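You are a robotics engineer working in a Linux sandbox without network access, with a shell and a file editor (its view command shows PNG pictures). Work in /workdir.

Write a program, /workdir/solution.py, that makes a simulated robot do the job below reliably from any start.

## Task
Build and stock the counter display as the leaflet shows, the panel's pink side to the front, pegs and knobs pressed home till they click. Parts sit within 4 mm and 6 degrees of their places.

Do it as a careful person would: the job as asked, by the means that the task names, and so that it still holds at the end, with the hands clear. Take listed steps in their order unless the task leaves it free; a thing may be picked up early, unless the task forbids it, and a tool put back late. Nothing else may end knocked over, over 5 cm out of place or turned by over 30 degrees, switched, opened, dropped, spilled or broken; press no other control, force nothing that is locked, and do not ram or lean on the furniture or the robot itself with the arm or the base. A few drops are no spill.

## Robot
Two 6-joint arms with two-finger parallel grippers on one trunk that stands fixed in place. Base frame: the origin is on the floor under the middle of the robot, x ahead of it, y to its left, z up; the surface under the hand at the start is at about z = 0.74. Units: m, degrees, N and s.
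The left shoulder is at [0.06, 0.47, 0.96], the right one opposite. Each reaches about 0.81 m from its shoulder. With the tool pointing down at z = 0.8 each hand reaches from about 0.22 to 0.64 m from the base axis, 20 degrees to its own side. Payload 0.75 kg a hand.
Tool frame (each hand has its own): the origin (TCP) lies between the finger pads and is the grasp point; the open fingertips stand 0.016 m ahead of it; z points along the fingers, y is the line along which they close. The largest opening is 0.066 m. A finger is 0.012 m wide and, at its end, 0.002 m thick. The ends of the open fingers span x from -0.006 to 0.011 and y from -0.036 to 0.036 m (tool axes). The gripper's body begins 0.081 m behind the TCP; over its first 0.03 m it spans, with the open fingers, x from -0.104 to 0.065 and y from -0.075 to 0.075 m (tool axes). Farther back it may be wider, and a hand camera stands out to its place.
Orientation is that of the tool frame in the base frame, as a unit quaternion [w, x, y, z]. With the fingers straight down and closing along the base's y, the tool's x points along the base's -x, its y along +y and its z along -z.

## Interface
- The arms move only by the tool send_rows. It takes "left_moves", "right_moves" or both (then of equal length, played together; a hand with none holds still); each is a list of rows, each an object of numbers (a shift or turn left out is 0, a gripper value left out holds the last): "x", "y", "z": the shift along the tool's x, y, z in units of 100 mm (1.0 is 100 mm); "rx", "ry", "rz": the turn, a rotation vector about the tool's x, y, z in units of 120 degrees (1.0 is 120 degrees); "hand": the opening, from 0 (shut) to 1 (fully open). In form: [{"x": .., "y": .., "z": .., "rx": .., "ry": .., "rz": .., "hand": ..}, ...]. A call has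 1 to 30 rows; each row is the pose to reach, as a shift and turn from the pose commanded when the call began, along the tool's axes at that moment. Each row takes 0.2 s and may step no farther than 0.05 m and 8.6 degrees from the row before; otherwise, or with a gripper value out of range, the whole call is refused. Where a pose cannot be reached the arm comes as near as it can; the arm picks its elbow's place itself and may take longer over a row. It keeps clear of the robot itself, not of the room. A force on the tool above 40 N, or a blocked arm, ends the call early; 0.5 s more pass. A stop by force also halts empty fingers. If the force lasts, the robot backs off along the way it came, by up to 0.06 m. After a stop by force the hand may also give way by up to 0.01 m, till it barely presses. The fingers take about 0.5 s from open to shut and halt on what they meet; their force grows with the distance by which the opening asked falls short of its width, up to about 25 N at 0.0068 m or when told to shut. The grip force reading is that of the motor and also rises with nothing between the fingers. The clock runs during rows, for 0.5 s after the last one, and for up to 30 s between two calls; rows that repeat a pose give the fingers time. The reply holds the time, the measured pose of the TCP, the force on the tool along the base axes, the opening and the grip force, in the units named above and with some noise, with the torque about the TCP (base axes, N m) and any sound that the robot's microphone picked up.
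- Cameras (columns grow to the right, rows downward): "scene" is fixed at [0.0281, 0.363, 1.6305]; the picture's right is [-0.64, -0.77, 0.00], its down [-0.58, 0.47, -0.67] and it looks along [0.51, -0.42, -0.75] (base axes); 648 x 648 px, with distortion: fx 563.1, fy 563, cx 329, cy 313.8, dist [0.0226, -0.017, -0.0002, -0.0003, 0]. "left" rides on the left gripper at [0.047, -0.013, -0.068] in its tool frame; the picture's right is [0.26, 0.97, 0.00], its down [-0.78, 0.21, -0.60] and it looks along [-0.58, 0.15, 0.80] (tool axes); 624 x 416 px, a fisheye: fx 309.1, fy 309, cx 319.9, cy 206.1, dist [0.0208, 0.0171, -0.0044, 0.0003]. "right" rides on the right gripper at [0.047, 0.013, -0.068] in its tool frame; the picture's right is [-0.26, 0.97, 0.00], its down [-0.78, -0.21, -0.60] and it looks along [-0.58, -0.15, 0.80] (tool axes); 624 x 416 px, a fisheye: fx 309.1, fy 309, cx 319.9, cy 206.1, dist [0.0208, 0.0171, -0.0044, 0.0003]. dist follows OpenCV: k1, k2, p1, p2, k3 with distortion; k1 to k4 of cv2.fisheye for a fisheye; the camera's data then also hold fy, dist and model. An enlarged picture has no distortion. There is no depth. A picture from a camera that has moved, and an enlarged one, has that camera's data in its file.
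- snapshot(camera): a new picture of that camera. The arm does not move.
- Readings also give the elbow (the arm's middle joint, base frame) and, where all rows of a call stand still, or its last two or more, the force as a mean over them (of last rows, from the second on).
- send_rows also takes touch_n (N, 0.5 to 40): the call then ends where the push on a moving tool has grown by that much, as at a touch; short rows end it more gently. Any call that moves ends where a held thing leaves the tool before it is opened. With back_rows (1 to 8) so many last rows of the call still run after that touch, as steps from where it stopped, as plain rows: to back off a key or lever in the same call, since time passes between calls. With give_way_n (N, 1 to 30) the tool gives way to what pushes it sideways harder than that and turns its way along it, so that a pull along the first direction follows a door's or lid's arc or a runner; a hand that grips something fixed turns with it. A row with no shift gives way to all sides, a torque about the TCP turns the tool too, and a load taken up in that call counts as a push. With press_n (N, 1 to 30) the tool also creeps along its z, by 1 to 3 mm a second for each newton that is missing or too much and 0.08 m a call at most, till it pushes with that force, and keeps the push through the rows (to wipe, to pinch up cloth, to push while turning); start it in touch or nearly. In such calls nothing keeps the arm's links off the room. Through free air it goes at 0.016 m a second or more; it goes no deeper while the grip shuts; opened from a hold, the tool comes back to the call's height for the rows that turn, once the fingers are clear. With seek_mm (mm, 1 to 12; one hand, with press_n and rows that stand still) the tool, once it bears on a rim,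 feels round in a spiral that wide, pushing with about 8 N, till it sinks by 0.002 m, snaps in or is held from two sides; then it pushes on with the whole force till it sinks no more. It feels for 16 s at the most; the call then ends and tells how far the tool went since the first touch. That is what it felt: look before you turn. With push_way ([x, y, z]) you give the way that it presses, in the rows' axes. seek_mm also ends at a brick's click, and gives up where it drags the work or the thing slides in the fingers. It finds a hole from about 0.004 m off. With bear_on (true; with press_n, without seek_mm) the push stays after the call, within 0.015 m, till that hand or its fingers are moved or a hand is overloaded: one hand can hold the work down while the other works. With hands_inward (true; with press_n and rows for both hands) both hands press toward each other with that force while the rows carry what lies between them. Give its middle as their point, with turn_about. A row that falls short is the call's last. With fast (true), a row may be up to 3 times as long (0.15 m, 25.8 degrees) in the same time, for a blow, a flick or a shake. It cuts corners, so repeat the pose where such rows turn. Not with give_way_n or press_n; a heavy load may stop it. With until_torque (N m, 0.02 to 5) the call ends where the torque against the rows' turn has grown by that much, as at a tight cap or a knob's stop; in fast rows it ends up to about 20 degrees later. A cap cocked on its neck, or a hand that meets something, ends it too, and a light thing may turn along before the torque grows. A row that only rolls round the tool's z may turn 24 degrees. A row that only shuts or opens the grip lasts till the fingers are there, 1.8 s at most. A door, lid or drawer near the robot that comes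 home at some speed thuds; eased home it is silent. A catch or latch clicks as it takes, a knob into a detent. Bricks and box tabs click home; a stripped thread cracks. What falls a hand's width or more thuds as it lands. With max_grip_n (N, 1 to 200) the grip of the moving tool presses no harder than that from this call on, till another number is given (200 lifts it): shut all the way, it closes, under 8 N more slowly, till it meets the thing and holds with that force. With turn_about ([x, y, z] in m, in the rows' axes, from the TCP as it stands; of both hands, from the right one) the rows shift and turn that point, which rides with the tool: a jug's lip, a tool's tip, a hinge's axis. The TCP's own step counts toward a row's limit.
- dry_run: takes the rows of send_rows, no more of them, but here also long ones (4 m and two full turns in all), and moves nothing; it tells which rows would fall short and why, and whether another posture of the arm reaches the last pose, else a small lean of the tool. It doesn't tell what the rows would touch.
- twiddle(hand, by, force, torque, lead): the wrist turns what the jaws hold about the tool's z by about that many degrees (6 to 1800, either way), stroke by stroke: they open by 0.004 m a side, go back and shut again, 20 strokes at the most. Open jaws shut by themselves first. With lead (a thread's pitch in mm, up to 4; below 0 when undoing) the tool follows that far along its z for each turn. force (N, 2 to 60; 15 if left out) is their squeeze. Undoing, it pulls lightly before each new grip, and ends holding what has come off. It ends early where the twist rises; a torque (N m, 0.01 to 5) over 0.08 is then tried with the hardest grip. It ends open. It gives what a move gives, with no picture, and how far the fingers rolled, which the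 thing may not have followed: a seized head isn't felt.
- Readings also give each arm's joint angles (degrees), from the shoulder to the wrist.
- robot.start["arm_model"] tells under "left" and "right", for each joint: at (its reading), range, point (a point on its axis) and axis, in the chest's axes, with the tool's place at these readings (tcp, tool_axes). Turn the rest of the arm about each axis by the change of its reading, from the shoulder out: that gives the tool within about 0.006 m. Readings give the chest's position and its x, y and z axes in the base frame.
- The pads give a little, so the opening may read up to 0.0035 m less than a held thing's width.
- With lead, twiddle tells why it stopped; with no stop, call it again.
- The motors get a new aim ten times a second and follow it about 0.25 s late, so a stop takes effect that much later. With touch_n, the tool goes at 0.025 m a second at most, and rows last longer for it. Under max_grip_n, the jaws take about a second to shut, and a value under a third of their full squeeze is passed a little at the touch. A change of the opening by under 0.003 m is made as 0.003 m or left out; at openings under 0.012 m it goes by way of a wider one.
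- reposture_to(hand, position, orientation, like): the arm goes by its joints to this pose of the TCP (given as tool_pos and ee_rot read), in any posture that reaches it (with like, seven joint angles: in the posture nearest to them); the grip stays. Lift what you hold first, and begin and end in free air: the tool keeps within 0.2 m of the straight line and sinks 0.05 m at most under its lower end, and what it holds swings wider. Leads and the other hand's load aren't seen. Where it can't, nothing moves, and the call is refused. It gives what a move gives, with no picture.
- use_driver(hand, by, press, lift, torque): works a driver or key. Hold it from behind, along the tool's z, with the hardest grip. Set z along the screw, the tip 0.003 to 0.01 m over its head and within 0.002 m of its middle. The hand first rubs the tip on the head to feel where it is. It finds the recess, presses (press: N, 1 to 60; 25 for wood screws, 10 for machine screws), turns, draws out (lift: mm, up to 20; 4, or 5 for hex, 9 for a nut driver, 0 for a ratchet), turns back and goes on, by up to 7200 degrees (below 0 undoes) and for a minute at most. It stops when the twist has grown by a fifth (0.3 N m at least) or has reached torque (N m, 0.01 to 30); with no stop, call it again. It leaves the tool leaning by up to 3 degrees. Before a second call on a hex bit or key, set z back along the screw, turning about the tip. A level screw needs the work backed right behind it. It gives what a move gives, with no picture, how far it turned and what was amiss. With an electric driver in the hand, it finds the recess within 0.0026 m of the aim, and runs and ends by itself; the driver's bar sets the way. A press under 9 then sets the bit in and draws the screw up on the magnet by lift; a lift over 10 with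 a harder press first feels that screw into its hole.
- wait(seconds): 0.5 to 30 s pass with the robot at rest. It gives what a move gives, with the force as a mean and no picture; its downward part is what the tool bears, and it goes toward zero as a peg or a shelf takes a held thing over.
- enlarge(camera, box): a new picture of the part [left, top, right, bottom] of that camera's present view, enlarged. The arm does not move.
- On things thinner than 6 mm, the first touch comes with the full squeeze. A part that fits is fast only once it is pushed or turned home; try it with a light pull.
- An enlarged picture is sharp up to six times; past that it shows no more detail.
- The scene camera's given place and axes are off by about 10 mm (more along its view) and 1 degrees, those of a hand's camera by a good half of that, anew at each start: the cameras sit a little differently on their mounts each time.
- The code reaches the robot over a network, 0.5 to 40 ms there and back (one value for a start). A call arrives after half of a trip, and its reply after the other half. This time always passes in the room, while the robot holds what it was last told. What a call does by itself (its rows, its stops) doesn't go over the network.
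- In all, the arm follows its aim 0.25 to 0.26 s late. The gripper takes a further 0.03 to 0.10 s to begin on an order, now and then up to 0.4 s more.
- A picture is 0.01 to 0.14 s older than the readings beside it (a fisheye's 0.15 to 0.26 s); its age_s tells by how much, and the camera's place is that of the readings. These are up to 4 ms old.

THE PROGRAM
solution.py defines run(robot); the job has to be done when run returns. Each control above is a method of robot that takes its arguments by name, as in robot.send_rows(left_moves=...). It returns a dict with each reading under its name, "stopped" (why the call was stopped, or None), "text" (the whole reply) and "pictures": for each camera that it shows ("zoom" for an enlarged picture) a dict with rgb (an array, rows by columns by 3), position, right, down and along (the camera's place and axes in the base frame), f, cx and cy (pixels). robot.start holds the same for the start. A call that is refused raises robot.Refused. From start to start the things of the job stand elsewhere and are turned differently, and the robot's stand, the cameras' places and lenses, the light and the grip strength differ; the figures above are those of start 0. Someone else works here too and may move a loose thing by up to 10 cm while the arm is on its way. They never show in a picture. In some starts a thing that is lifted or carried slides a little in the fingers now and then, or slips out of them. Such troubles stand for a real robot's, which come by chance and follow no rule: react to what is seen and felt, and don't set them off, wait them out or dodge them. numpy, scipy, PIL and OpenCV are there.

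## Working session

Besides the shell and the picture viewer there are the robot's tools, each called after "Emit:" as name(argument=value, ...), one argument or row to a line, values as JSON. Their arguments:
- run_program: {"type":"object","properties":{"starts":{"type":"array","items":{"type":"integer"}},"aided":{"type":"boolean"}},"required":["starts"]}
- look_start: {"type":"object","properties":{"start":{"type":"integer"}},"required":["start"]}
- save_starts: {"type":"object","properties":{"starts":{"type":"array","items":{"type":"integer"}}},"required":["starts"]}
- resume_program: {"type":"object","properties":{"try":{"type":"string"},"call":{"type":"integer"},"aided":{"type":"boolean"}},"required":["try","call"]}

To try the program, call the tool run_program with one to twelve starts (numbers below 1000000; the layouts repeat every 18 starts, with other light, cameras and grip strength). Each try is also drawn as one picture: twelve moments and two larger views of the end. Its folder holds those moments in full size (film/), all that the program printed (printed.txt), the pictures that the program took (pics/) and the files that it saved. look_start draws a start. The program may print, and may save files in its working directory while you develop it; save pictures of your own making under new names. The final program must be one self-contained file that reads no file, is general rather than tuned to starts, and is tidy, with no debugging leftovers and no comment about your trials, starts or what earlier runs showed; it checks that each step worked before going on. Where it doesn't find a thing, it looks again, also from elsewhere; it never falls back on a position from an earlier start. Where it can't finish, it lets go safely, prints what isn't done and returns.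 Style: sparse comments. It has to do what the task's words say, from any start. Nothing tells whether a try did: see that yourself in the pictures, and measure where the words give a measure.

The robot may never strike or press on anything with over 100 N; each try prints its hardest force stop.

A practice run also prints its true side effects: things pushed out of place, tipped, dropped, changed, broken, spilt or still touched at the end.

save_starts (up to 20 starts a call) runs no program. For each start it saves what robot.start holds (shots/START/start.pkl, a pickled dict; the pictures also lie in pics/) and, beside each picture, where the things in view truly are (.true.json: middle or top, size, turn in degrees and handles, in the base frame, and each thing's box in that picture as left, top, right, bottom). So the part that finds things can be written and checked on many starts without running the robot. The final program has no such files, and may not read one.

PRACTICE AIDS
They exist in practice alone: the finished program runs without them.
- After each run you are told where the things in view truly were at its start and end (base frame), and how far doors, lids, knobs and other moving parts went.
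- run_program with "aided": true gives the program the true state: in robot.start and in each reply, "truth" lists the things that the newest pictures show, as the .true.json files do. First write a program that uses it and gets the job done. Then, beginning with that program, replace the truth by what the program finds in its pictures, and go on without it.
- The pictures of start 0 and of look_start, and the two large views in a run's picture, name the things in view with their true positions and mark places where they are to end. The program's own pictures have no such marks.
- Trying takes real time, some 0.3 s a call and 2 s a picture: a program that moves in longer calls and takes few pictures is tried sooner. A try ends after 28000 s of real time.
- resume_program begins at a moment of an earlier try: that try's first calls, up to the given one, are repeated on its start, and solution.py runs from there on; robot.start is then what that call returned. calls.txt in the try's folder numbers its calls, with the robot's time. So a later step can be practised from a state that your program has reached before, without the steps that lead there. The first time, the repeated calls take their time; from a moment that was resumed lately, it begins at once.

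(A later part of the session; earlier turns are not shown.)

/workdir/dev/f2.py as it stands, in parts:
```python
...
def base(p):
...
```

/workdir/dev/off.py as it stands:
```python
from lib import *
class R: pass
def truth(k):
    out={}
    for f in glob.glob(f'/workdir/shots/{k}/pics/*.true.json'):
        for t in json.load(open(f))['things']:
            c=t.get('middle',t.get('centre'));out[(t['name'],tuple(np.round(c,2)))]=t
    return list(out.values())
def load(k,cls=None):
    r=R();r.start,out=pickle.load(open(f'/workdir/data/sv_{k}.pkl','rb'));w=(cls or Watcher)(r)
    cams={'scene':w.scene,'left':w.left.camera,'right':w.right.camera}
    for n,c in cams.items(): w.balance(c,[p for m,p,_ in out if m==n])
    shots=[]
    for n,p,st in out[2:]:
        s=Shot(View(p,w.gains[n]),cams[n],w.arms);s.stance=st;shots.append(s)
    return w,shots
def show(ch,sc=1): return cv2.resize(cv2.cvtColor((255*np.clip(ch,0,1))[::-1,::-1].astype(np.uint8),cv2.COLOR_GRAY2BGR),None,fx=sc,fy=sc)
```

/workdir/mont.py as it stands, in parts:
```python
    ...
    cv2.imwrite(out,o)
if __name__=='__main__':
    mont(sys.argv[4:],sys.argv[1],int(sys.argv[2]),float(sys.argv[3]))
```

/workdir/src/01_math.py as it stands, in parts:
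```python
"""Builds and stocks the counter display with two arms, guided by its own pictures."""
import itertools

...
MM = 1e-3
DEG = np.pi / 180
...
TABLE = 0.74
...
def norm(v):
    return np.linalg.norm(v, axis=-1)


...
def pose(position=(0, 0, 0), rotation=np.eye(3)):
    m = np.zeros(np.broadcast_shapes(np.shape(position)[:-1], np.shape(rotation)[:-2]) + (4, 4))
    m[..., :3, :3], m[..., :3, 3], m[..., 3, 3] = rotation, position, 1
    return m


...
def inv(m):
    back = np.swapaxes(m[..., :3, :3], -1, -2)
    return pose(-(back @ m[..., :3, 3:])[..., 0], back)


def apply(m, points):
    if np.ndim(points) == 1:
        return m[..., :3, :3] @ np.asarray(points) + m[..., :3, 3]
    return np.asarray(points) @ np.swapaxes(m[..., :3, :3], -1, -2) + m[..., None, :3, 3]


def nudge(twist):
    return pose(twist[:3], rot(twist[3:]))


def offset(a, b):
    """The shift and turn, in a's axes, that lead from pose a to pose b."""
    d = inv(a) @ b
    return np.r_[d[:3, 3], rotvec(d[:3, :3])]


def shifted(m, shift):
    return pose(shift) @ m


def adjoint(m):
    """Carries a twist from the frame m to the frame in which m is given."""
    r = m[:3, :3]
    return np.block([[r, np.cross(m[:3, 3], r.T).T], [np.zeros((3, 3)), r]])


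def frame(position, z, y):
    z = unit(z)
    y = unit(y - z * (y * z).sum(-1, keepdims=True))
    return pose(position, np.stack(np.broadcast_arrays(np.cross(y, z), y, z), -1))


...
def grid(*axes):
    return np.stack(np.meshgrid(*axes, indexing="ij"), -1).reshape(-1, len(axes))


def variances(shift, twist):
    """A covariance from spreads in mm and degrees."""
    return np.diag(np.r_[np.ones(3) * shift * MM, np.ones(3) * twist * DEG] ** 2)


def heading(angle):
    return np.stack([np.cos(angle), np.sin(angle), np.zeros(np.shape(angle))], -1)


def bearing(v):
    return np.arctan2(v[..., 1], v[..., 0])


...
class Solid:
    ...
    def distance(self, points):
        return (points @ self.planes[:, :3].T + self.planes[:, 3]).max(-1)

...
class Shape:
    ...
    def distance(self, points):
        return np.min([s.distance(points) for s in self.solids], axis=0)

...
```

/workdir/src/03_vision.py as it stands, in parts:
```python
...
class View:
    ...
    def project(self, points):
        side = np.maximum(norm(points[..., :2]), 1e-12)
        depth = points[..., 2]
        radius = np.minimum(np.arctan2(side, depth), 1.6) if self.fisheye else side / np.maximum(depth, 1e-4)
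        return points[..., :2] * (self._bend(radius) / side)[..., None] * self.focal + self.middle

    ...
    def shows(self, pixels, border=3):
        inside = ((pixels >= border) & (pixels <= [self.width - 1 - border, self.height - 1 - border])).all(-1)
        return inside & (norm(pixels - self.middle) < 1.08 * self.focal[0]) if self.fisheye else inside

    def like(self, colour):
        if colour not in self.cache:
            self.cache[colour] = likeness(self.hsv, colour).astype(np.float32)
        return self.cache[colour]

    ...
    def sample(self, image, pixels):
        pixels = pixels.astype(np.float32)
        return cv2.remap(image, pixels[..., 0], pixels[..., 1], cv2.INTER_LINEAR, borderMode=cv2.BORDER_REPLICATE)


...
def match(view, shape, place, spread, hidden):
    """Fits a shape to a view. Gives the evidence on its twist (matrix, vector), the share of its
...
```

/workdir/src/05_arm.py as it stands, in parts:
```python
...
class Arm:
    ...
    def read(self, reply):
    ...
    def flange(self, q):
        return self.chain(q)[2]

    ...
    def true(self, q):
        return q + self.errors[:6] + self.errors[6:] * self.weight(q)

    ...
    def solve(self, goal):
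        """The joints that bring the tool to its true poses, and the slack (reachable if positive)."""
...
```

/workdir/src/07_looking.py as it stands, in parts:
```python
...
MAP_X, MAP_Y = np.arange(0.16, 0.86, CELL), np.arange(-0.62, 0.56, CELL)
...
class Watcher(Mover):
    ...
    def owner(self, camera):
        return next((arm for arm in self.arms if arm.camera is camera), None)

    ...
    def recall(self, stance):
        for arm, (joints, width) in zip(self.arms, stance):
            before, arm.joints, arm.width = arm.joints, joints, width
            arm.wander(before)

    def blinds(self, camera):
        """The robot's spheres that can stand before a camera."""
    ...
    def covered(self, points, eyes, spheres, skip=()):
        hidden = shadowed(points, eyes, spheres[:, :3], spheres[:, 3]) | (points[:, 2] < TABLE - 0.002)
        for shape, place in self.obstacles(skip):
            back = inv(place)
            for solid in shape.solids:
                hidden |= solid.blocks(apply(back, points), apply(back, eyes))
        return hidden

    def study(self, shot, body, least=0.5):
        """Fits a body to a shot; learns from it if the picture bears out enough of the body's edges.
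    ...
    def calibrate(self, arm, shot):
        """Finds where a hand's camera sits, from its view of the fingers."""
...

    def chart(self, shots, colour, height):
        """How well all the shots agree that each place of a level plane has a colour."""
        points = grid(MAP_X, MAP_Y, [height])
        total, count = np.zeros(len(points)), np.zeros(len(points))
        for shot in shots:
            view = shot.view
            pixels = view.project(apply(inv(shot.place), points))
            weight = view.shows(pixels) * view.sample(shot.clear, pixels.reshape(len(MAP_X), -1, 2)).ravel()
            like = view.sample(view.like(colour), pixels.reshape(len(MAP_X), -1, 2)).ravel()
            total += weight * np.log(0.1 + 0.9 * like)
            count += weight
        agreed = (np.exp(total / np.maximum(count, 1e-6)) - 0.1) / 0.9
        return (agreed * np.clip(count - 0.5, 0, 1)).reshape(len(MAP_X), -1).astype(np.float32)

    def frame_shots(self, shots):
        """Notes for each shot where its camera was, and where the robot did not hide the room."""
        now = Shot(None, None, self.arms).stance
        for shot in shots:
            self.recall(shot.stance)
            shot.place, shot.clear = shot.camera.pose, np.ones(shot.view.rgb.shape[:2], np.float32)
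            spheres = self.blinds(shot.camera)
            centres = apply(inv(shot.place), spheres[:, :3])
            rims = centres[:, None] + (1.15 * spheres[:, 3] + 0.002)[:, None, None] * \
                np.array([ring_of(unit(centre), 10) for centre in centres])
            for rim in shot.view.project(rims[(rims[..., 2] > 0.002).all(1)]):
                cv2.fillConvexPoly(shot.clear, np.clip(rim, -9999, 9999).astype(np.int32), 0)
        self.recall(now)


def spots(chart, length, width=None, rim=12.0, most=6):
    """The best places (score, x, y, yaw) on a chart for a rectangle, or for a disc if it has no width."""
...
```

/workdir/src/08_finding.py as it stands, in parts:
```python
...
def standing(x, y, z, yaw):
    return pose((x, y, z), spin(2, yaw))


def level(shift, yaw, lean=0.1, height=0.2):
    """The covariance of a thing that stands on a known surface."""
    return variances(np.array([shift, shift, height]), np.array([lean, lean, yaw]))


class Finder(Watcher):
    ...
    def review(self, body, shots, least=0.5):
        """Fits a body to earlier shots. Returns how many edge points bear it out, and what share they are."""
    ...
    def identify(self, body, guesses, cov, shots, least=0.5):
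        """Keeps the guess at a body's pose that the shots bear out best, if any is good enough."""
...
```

View /workdir/v/a.png

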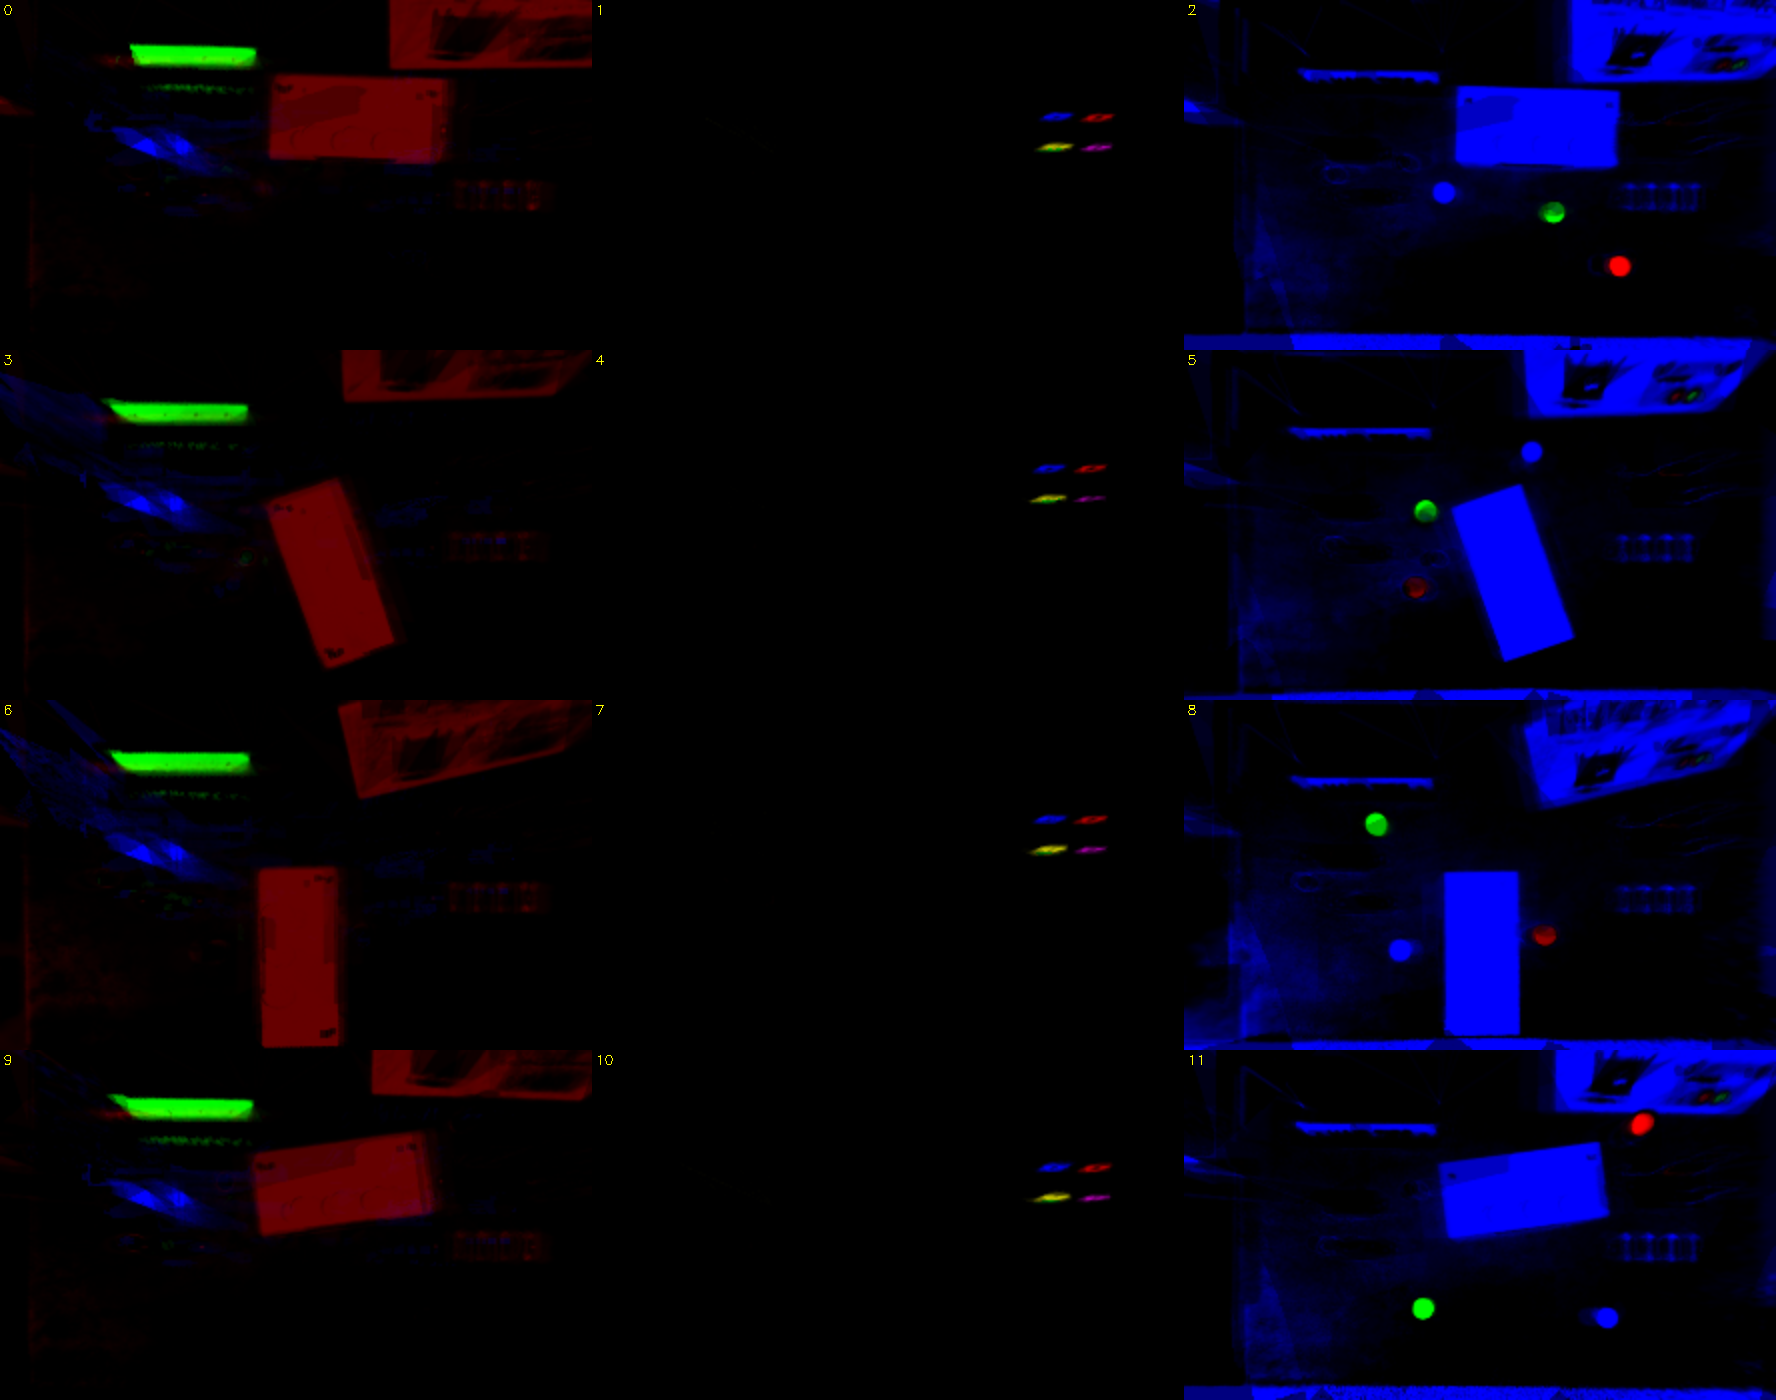

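```bash
cd /workdir; python3 - <<'EOF'
p='src/07_looking.py';s=open(p).read()
old=s[s.index('    def chart('):s.index('    def frame_shots')]
new='''    def chart(self, shots, colour, *heights):
        """How well the shots agree that each place of the table has a colour at all the given heights."""
        total, count = np.zeros((2, len(heights), len(MAP_X), len(MAP_Y)), np.float32)
        for k, height in enumerate(heights):
            for shot in shots:
                view = shot.view
                pixels = view.project(apply(inv(shot.place), grid(MAP_X, MAP_Y, [height]))).reshape(len(MAP_X), -1, 2)
                weight = view.shows(pixels) * view.sample(shot.clear, pixels)
                total[k] += weight * np.log(0.1 + 0.9 * view.sample(view.like(colour), pixels))
                count[k] += weight
        agreed = (np.exp(total / np.maximum(count, 1e-6)) - 0.1) / 0.9
        return (np.clip(agreed, 0, 1) * np.clip(count - 0.5, 0, 1)).prod(0) ** (1 / len(heights))

'''
s=s.replace(old,new);open(p,'w').write(s)
p='src/08_finding.py';s=open(p).read()
s+='''
    def vacant(self, height, margin=0.004):
        """The places of a chart that no known part takes up."""
        points = grid(MAP_X, MAP_Y, [height])
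        free = np.ones(len(points), bool)
        for body in self.things:
            if body.known:
                near = np.flatnonzero(norm(points - body.position) < 0.22)
                free[near] &= body.shape.distance(apply(inv(body.pose), points[near])) > margin
        return free.reshape(len(MAP_X), -1)

    def find_base(self, shots):
        for _, x, y, yaw in spots(self.chart(shots, "white", TABLE + BASE_HEIGHT * MM), 330, 150, 20, 3):
            guesses = [standing(x, y, TABLE + BASE_HEIGHT * MM, yaw + half) for half in (0, np.pi)]
            if self.identify(self.base, guesses, level(20, 5), shots, 0.65):
                return

    def find_panel(self, shots):
        _, x, y, yaw = spots(self.chart(shots, "pink", 0.80, 0.865), 273, 30, 16, 1)[0]
        yaw += np.pi * (heading(yaw + np.pi / 2) @ (x, y, 0) < 0)
        self.identify(self.panel, [standing(x, y, 0.875, yaw)], level(10, 2, np.array(2.0), 1.5), shots)

    def find_header(self, shots):
        chart = self.chart(shots, "white", 0.765, 0.79) * self.vacant(0.77)
        for _, x, y, yaw in spots(chart, 273, 8, 10, 3):
            yaw += np.pi * (heading(yaw + np.pi / 2) @ (x, y, 0) < 0)
            if self.identify(self.header, [standing(x, y, 0.794, yaw)], level(8, 2, 2.0, 1.5), shots):
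                return

    def find_posts(self, shots):
        places = spots(self.chart(shots, "wood", 0.84, 0.89, 0.94) * self.vacant(0.9), 22, None, 8, 4)
        for post in self.posts:
            while places and not post.known:
                _, x, y, _ = places.pop(0)
                guesses = [standing(x, y, 0.954, yaw) @ pose(-4 * MM * X) for yaw in np.arange(8) * np.pi / 4]
                self.identify(post, guesses, level(5, 15, 1.0, 1.0), shots)

    def find_card(self, card, shots):
        chart = self.chart(shots, card.shape.colour, 0.775, 0.815)
        for _, x, y, yaw in spots(chart, 48, 8, 8, 2):
            yaw += np.pi * (heading(yaw + np.pi / 2) @ (x, y, 0) < 0)
            if self.identify(card, [standing(x, y, 0.8105, yaw)], level(4, 8, 2.0, 1.0), shots):
                return

    def find_pegs(self, shots):
        chart = self.chart(shots, "steel", 0.761) * self.vacant(0.765, 0.01)
        chart *= cv2.dilate(self.chart(shots, "wood", 0.752), np.ones((13, 13))) > 0.4
        places = spots(chart, 52, 10, 8, 8)
        for peg in self.pegs:
            while places and not peg.known:
                _, x, y, yaw = places.pop(0)
                guesses = [frame((x, y, 0.7605), heading(yaw + half), Z) @ pose(0.023 * Z) for half in (0, np.pi)]
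                self.identify(peg, guesses, variances(np.array([3, 1, 4]), np.array([2, 6, 0])), shots)

    def find_knob(self, knob, shots):
        chart = self.chart(shots, "pink", 0.755) * self.vacant(0.755)
        for score, x, y, _ in spots(chart, 26, None, 8, 3):
            if score > 0.2 and self.identify(knob, [pose((x, y, 0.754))], variances(3, 0), shots):
                return

    def find_tub(self, tub, shots):
        chart = self.chart(shots, tub.shape.colour, 0.782) * self.vacant(0.77)
        for score, x, y, _ in spots(chart, 42, None, 8, 4):
            if score > 0.12 and self.identify(tub, [pose((x, y, 0.782))], level(3, 0, 0.3, 0.5), shots):
                return

    def find_all(self, shots):
        searches = [([self.base], self.find_base), ([self.panel], self.find_panel), (self.posts, self.find_posts),
                    ([self.header], self.find_header), (self.pegs, self.find_pegs)]
        for bodies, find in ((self.cards, self.find_card), (self.tubs, self.find_tub), (self.knobs, self.find_knob)):
            searches += [([body], functools.partial(find, body)) for body in bodies]
        for bodies, find in searches:
            if not all(body.known for body in bodies):
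                self.frame_shots(shots)
                find(shots)
'''
open(p,'w').write(s)
p='src/01_math.py';s=open(p).read();s=s.replace('import itertools','import functools\nimport itertools');open(p,'w').write(s)
EOF
cat > dev/d4.py <<'EOF'
from off import *
mid={'base':(0,0,-17),'panel':(0,0,-65.5),'header':(0,0,-25),'post':(3.85,0,-100.25),'peg':(0,0,-22),'card':(0,0,-26.5),'tub':(0,0,-21),'knob':(0,0,-1.5)}
def report(w,k):
    T=truth(k);out=[]
    for b in w.things:
        kind=b.name.split()[-1]
        if not b.known: out.append(b.name.upper()+' MISSING');continue
        c=apply(b.pose,np.array(mid[kind])*MM);ts=[t for t in T if kind in t['name'].split()[-2:] or kind=='header' and 'header' in t['name']]
        ts=[t for t in ts if b.name.split()[0] in t['name']]
        if not ts: continue
        t=min(ts,key=lambda t:norm(c-t['centre']));e=(c-t['centre'])*1e3
        if kind=='peg' and norm(e)>30: continue
        out.append('%s%s'%(b.name[:6],np.round(e).astype(int).tolist()).replace(' ','') if 0 else b.name[:5]+str(np.round(e).astype(int).tolist()).replace(' ',''))
    print(k,' '.join(out))
if __name__=='__main__':
  for k in map(int,sys.argv[1:]):
    t0=time.time();w,shots=load(k,Finder)
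    for s in shots:
        w.recall(s.stance);w.calibrate(w.owner(s.camera),s)
    w.find_all(shots);report(w,k)
    print('    ',round(time.time()-t0),'s',[round(bearing(p.pose[:3,0])/DEG) for p in w.posts],[round(bearing(p.pose[:3,2])/DEG) for p in w.pegs],[round(w.review(b,shots,2)[1]*0+np.mean([x[0] for x in [(w.recall(s.stance),w.study(s,b,2))[1] for s in shots] if x] or [0]),2) for b in w.things if b.known])
EOF
cd dev; (python3 d4.py 0 1 4 6 > /tmp/a.txt 2>&1 &  python3 d4.py 9 11 14 16 > /tmp/b.txt 2>&1; wait); cat /tmp/a.txt /tmp/b.txt | sed 's/np.float[0-9]*(\([0-9.]*\))/\1/g'
```

```text
0 base[5,-13,0] panel[18,-17,0] HEADER MISSING post[12,-15,2] post[9,-15,2] peg[-3,-12,0] peg[3,-12,0] red c[1,-12,0] yello[2,-16,-1] blue [2,-13,0] purpl[-3,-13,-1] knob[11,-11,4] knob[11,-14,0] black[7,-11,0] orang[3,-8,0] green[4,-10,0]
     12 s [179, 179] [-1, 178, -3, 3] [0.88, 0.72, 0.79, 0.78, 0.85, 0.69, 0.81, 0.86, 0.74, 0.74, 0.75, 0.63, 0.93, 0.87, 0.93, 0.94, 0.84]
1 base[-1,3,0] panel[2,4,1] HEADER MISSING post[-3,1,0] post[-3,2,1] peg[2,1,0] peg[2,1,0] red c[3,3,1] yello[1,2,0] blue [1,2,1] purpl[-1,2,-1] knob[-2,3,-4] knob[-2,5,-2] black[1,1,0] orang[-1,2,0] green[-2,2,0]
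     12 s [180, -179] [-5, -1, -1, -1] [0.93, 0.77, 0.72, 0.67, 0.88, 0.74, 0.84, 0.8, 0.73, 0.64, 0.73, 0.64, 0.97, 0.97, 0.89, 0.94, 0.9]
4 base[-5,-1,0] panel[-5,2,0] heade[144,-623,2] post[-7,-2,3] post[-6,1,2] peg[-2,0,0] peg[-2,0,0] red c[-2,2,0] yello[-3,-3,-1] blue [-3,2,-1] purpl[-2,3,0] knob[-6,0,-2] knob[-8,0,-1] black[-5,1,-1] orang[-6,0,0] green[-5,0,0]
     11 s [180, 180] [-3, 0, 5, 0] [0.91, 0.61, 0.62, 0.78, 0.63, 0.77, 0.78, 0.75, 0.82, 0.69, 0.69, 0.69, 0.61, 0.97, 0.95, 0.95, 0.76, 0.8]
6 base[-2,0,0] panel[1,-1,3] HEADER MISSING post[-3,1,1] post[-1,2,1] peg[0,-1,0] peg[0,0,0] red c[0,1,1] yello[-4,-6,-1] blue [0,1,0] purpl[-6,-1,-1] knob[-2,0,-4] knob[-2,-1,-3] black[-2,-1,0] ORANGE TUB MISSING green[-2,0,0]
     12 s [-180, -13] [-1, -1, -1, 0] [0.9, 0.72, 0.78, 0.69, 0.83, 0.8, 0.82, 0.8, 0.66, 0.6, 0.62, 0.55, 0.98, 0.99, 0.93, 0.82]
9 base[0,0,0] panel[6,0,1] heade[151,-630,1] post[1,0,2] post[2,2,1] peg[1,0,0] peg[-1,-1,0] red c[-1,1,-1] yello[-7,-3,0] blue [-1,1,0] purpl[0,1,0] knob[2,1,3] knob[1,1,-2] black[1,1,0] orang[-1,1,0] green[-1,2,0]
     12 s [-90, 180] [-2, 1, 1, 1] [0.86, 0.67, 0.55, 0.58, 0.8, 0.82, 0.75, 0.81, 0.76, 0.69, 0.56, 0.59, 0.65, 0.97, 1.0, 0.94, 0.77, 0.9]
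11 base[-4,-2,0] panel[1,-1,1] HEADER MISSING post[-4,-4,2] post[-4,0,1] peg[-2,-2,0] peg[-2,-3,-1] red c[-2,0,0] yello[-6,-8,1] blue [-3,-1,-1] purpl[-8,-1,-2] knob[-5,1,2] knob[-4,-1,-3] black[-5,-1,0] orang[-4,-1,0] green[-5,-1,0]
     13 s [-180, -180] [-2, 1, 0, 0] [0.88, 0.69, 0.73, 0.69, 0.85, 0.84, 0.85, 0.8, 0.66, 0.57, 0.6, 0.61, 0.94, 0.95, 0.94, 0.8, 0.9]
14 base[1,-9,0] panel[9,-9,0] heade[175,-694,0] post[5,-6,1] post[5,-9,1] peg[-1,-8,0] peg[0,-9,0] red c[-2,-7,0] yello[-1,-9,0] blue [-1,-8,-1] purpl[-2,-6,0] knob[4,-7,-4] knob[3,-9,-4] black[0,-6,0] orang[-2,-8,0] green[3,-6,0]
     11 s [180, 179] [0, -1, -2, -2] [0.91, 0.77, 0.54, 0.72, 0.84, 0.76, 0.85, 0.81, 0.83, 0.59, 0.74, 0.75, 0.68, 0.99, 0.96, 0.8, 0.95, 0.79]
16 base[2,-1,0] panel[9,-1,0] HEADER MISSING post[2,-4,1] post[1,-3,1] peg[4,-1,1] peg[4,-2,0] red c[4,0,0] yello[-1,-10,1] blue [4,-1,0] purpl[-2,0,-1] knob[2,-1,-3] knob[2,-1,-3] black[2,-1,0] orang[2,-1,0] green[3,-1,0]
     12 s [179, -177] [86, 1, -1, 0] [0.83, 0.72, 0.68, 0.78, 0.72, 0.76, 0.8, 0.78, 0.67, 0.5, 0.7, 0.6, 0.99, 0.98, 0.95, 0.72, 0.79]
```

```bash
cd /workdir; cat > dev/d5.py <<'EOF'
from off import *
from scipy.optimize import least_squares
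data={}
for k in (0,1,4,6,9,11,14,16):
    w,shots=load(k,Finder)
    for s in shots:
        w.recall(s.stance);w.calibrate(w.owner(s.camera),s)
    w.frame_shots(shots);w.find_base(shots);w.frame_shots(shots);w.find_posts(shots);obs=[]
    for s in shots:
        w.recall(s.stance);arm=w.owner(s.camera);cam=s.camera.pose;sp=w.blinds(s.camera);place=inv(cam)@w.base.pose
        for it in range(2):
            f=match(s.view,w.base.shape,place,variances(4,1.2) if it==0 else variances(2,.6),lambda p:w.covered(apply(cam,p),cam[:3,3],sp,[w.base]))
            place=place@nudge(f[4])
        obs.append((arm.side,arm.joints,arm.camera.local,place,f[0],f[2]))
    T=[t for t in truth(k) if 'base' in t['name']][0];data[k]=(obs,T)
pickle.dump(data,open('/workdir/data/pnp.pkl','wb'))
EOF
cat > dev/d6.py <<'EOF'
from off import *
from scipy.optimize import least_squares
data=pickle.load(open('/workdir/data/pnp.pkl','rb'));w,_=load(0)
def fit(k,sds,sdb,verbose=0):
    obs,T=data[k]
    sd=np.r_[np.array([1.1,.5,.5,3,1.5,3,1e-4,.3,.5,4,4,4])*DEG,sds*MM]
    SD=np.r_[sd,sd,sdb*MM,sdb*MM,.3*DEG*sdb/.3]
    def res(x,raw=0):
        p=x*SD;B=standing(T['centre'][0]+p[-3],T['centre'][1]+p[-2],.774,T['yaw']*DEG+p[-1]);r=[x];rr=[]
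        for side,q,loc,place,H,sh in obs:
            a=w.left if side=='left' else w.right;e=p[:15] if side=='left' else p[15:30];a.errors=e[:12]
            tool=shifted(a.flange(a.true(q)),e[12:]);pred=inv(tool@loc)@B;d=offset(place,pred)
            A=adjoint(inv(B)@tool);C=np.linalg.inv(H+np.eye(6))+A@WANDER@A.T+FLOOR
            r.append(np.linalg.solve(np.linalg.cholesky(C),d));rr.append(offset(B@inv(place)@inv(loc),tool)*np.r_[[1e3]*3,[1/DEG]*3])
        return np.array(rr) if raw else np.concatenate(r)
    s=least_squares(res,np.zeros(33));p=s.x*SD
    print(k,'chi2 %.0f'%(2*s.cost),'L',np.round(p[:6]/DEG,1),np.round(p[12:15]/MM,1),'R',np.round(p[15:21]/DEG,1),np.round(p[27:30]/MM,1),'base',np.round(p[-3:]/[MM,MM,DEG],1))
    if verbose: print(np.round(res(s.x,1),2))
for sds,sdb in((1e-3,30),(1e-3,.3),(8,.3)):
    print(sds,sdb)
    for k in data: fit(k,np.ones(3)*sds,sdb)
EOF
cd dev; python3 d5.py; python3 d6.py
```

```text
0.001 30
0 chi2 42 L [-0.3 -0.1 -0.3  4.1 -3.1  1.2] [ 0.  0. -0.] R [ 0.  -0.   0.2  3.6 -0.2  4.6] [ 0. -0. -0.] base [  4.3 -13.2  -0.8]
1 chi2 35 L [ 0.5 -0.   0.1 -2.2  0.9 -2.2] [-0. -0.  0.] R [ 0.9 -0.2  0.1 -3.2  0.1 -1.5] [0. 0. 0.] base [-2.3  3.9  0.1]
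4 chi2 46 L [-0.8 -0.1  0.   2.3  1.6  0.2] [ 0. -0.  0.] R [-1.4  0.1  0.4  3.7 -0.7 -1.6] [-0.  0. -0.] base [-3.  -2.2  0.4]
6 chi2 33 L [-0.9 -0.2  0.2  2.1  0.5 -2.6] [0. 0. 0.] R [ 0.3 -0.2 -0.  -0.5  0.9  5. ] [-0. -0.  0.] base [-2.7  0.4  0.5]
9 chi2 28 L [-1.  -0.2  0.   2.3  0.5 -1.3] [-0.  0.  0.] R [ 1.8 -0.2  0.1 -5.   0.1  3.8] [ 0. -0.  0.] base [ 0.3  0.4 -0.4]
11 chi2 55 L [-1.  -0.1 -0.3  3.8  1.2  1.8] [ 0. -0.  0.] R [-1.4  0.3  0.   3.8  0.3  5.6] [-0.  0. -0.] base [-3.5 -2.5  0.7]
14 chi2 38 L [-1.3 -0.1 -0.   5.4 -1.7  1.7] [0. 0. 0.] R [ 0.1 -0.1  0.2  1.3 -0.  -2.5] [-0. -0.  0.] base [ 1.9 -7.8 -0.1]
16 chi2 46 L [-1.  -0.1  0.2  2.5 -0.4  2.3] [ 0. -0.  0.] R [-0.8 -0.1  0.1  1.5 -1.4  1.9] [-0.  0.  0.] base [-0.   0.1  0.3]
0.001 0.3
0 chi2 179 L [-0.8 -1.6  1.7  4.2 -3.1  1.6] [-0.  0. -0.] R [-1.1  0.4 -0.3  3.6 -0.2  4.5] [0. 0. 0.] base [ 0.4 -0.8  0.1]
1 chi2 54 L [ 0.7  0.5 -0.6 -2.3  0.9 -2.3] [ 0. -0.  0.] R [ 1.2 -0.3  0.1 -3.2  0.1 -1.4] [ 0. -0. -0.] base [-0.2  0.3 -0.1]
4 chi2 62 L [-1.  -0.1 -0.1  2.2  1.7  0.1] [0. 0. 0.] R [-1.3  0.5 -0.1  3.6 -0.6 -1.5] [0. 0. 0.] base [-0.3 -0.2  0.4]
6 chi2 43 L [-1.   0.  -0.1  2.1  0.5 -2.7] [ 0. -0.  0.] R [ 0.4 -0.  -0.3 -0.4  0.9  5.1] [0. 0. 0.] base [-0.3 -0.   0.5]
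9 chi2 30 L [-0.9 -0.2  0.   2.3  0.5 -1.3] [-0.  0.  0.] R [ 1.8 -0.3  0.2 -5.   0.1  3.8] [-0. -0.  0.] base [ 0.   0.1 -0.4]
11 chi2 78 L [-1.4 -0.  -0.5  3.7  1.3  1.6] [0. 0. 0.] R [-1.3  0.6 -0.5  3.8  0.3  5.7] [0. 0. 0.] base [-0.3 -0.2  0.8]
14 chi2 91 L [-1.7 -1.   1.1  5.5 -1.8  1.8] [-0.  0. -0.] R [-0.5  0.2 -0.2  1.3 -0.  -2.6] [0. 0. 0.] base [ 0.2 -0.6  0.4]
16 chi2 46 L [-1.  -0.1  0.2  2.5 -0.4  2.2] [ 0. -0.  0.] R [-0.8 -0.1  0.1  1.5 -1.4  1.9] [-0.  0.  0.] base [-0.  -0.   0.3]
8 0.3
0 chi2 46 L [-0.9 -0.2 -0.3  4.1 -3.1  1.3] [-11.1   6.9  -0.3] R [-0.7  0.   0.2  3.6 -0.2  4.5] [-0.1  5.9  0.2] base [ 0.  -0.  -0.1]
1 chi2 32 L [ 0.6  0.4 -0.  -2.2  0.7 -2.2] [ 1.4 -2.3  4.2] R [ 0.9 -0.2  0.1 -3.2  0.1 -1.5] [ 1.9 -3.3  0.2] base [-0.  0.  0.]
4 chi2 43 L [-0.5  0.   0.   2.2  1.5  0.1] [5.  3.3 2.2] R [-1.  -0.1  0.4  3.7 -0.6 -1.5] [ 0.9  5.4 -1.4] base [-0. -0.  0.]
6 chi2 28 L [-0.5  0.2  0.1  2.1  0.3 -2.6] [4.8 3.7 5.4] R [ 0.6 -0.1 -0.1 -0.5  0.8  5. ] [-0.3  2.6  1.6] base [-0.  -0.   0.2]
9 chi2 23 L [-1.2  0.1 -0.1  2.3  0.4 -1.2] [-3.6 -1.5  2.7] R [ 1.4  0.   0.1 -5.  -0.1  3.8] [ 1.5 -5.   2.3] base [ 0.   0.  -0.1]
11 chi2 51 L [-0.5  0.1 -0.3  3.7  1.   1.7] [7.8 5.1 2.6] R [-0.7 -0.   0.1  3.8  0.5  5.7] [-0.6  6.7 -3. ] base [-0.  -0.   0.1]
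14 chi2 37 L [-1.4  0.2 -0.1  5.4 -1.9  1.7] [-3.8  7.9  3. ] R [-0.  -0.1  0.2  1.3 -0.1 -2.6] [-1.   6.   0.4] base [ 0. -0.  0.]
16 chi2 31 L [-0.8  0.4  0.1  2.5 -0.7  2.1] [0.5 2.5 6.6] R [-0.4  0.1  0.1  1.5 -1.5  2. ] [-3.2  2.8  2.7] base [ 0. -0.  0.]
```

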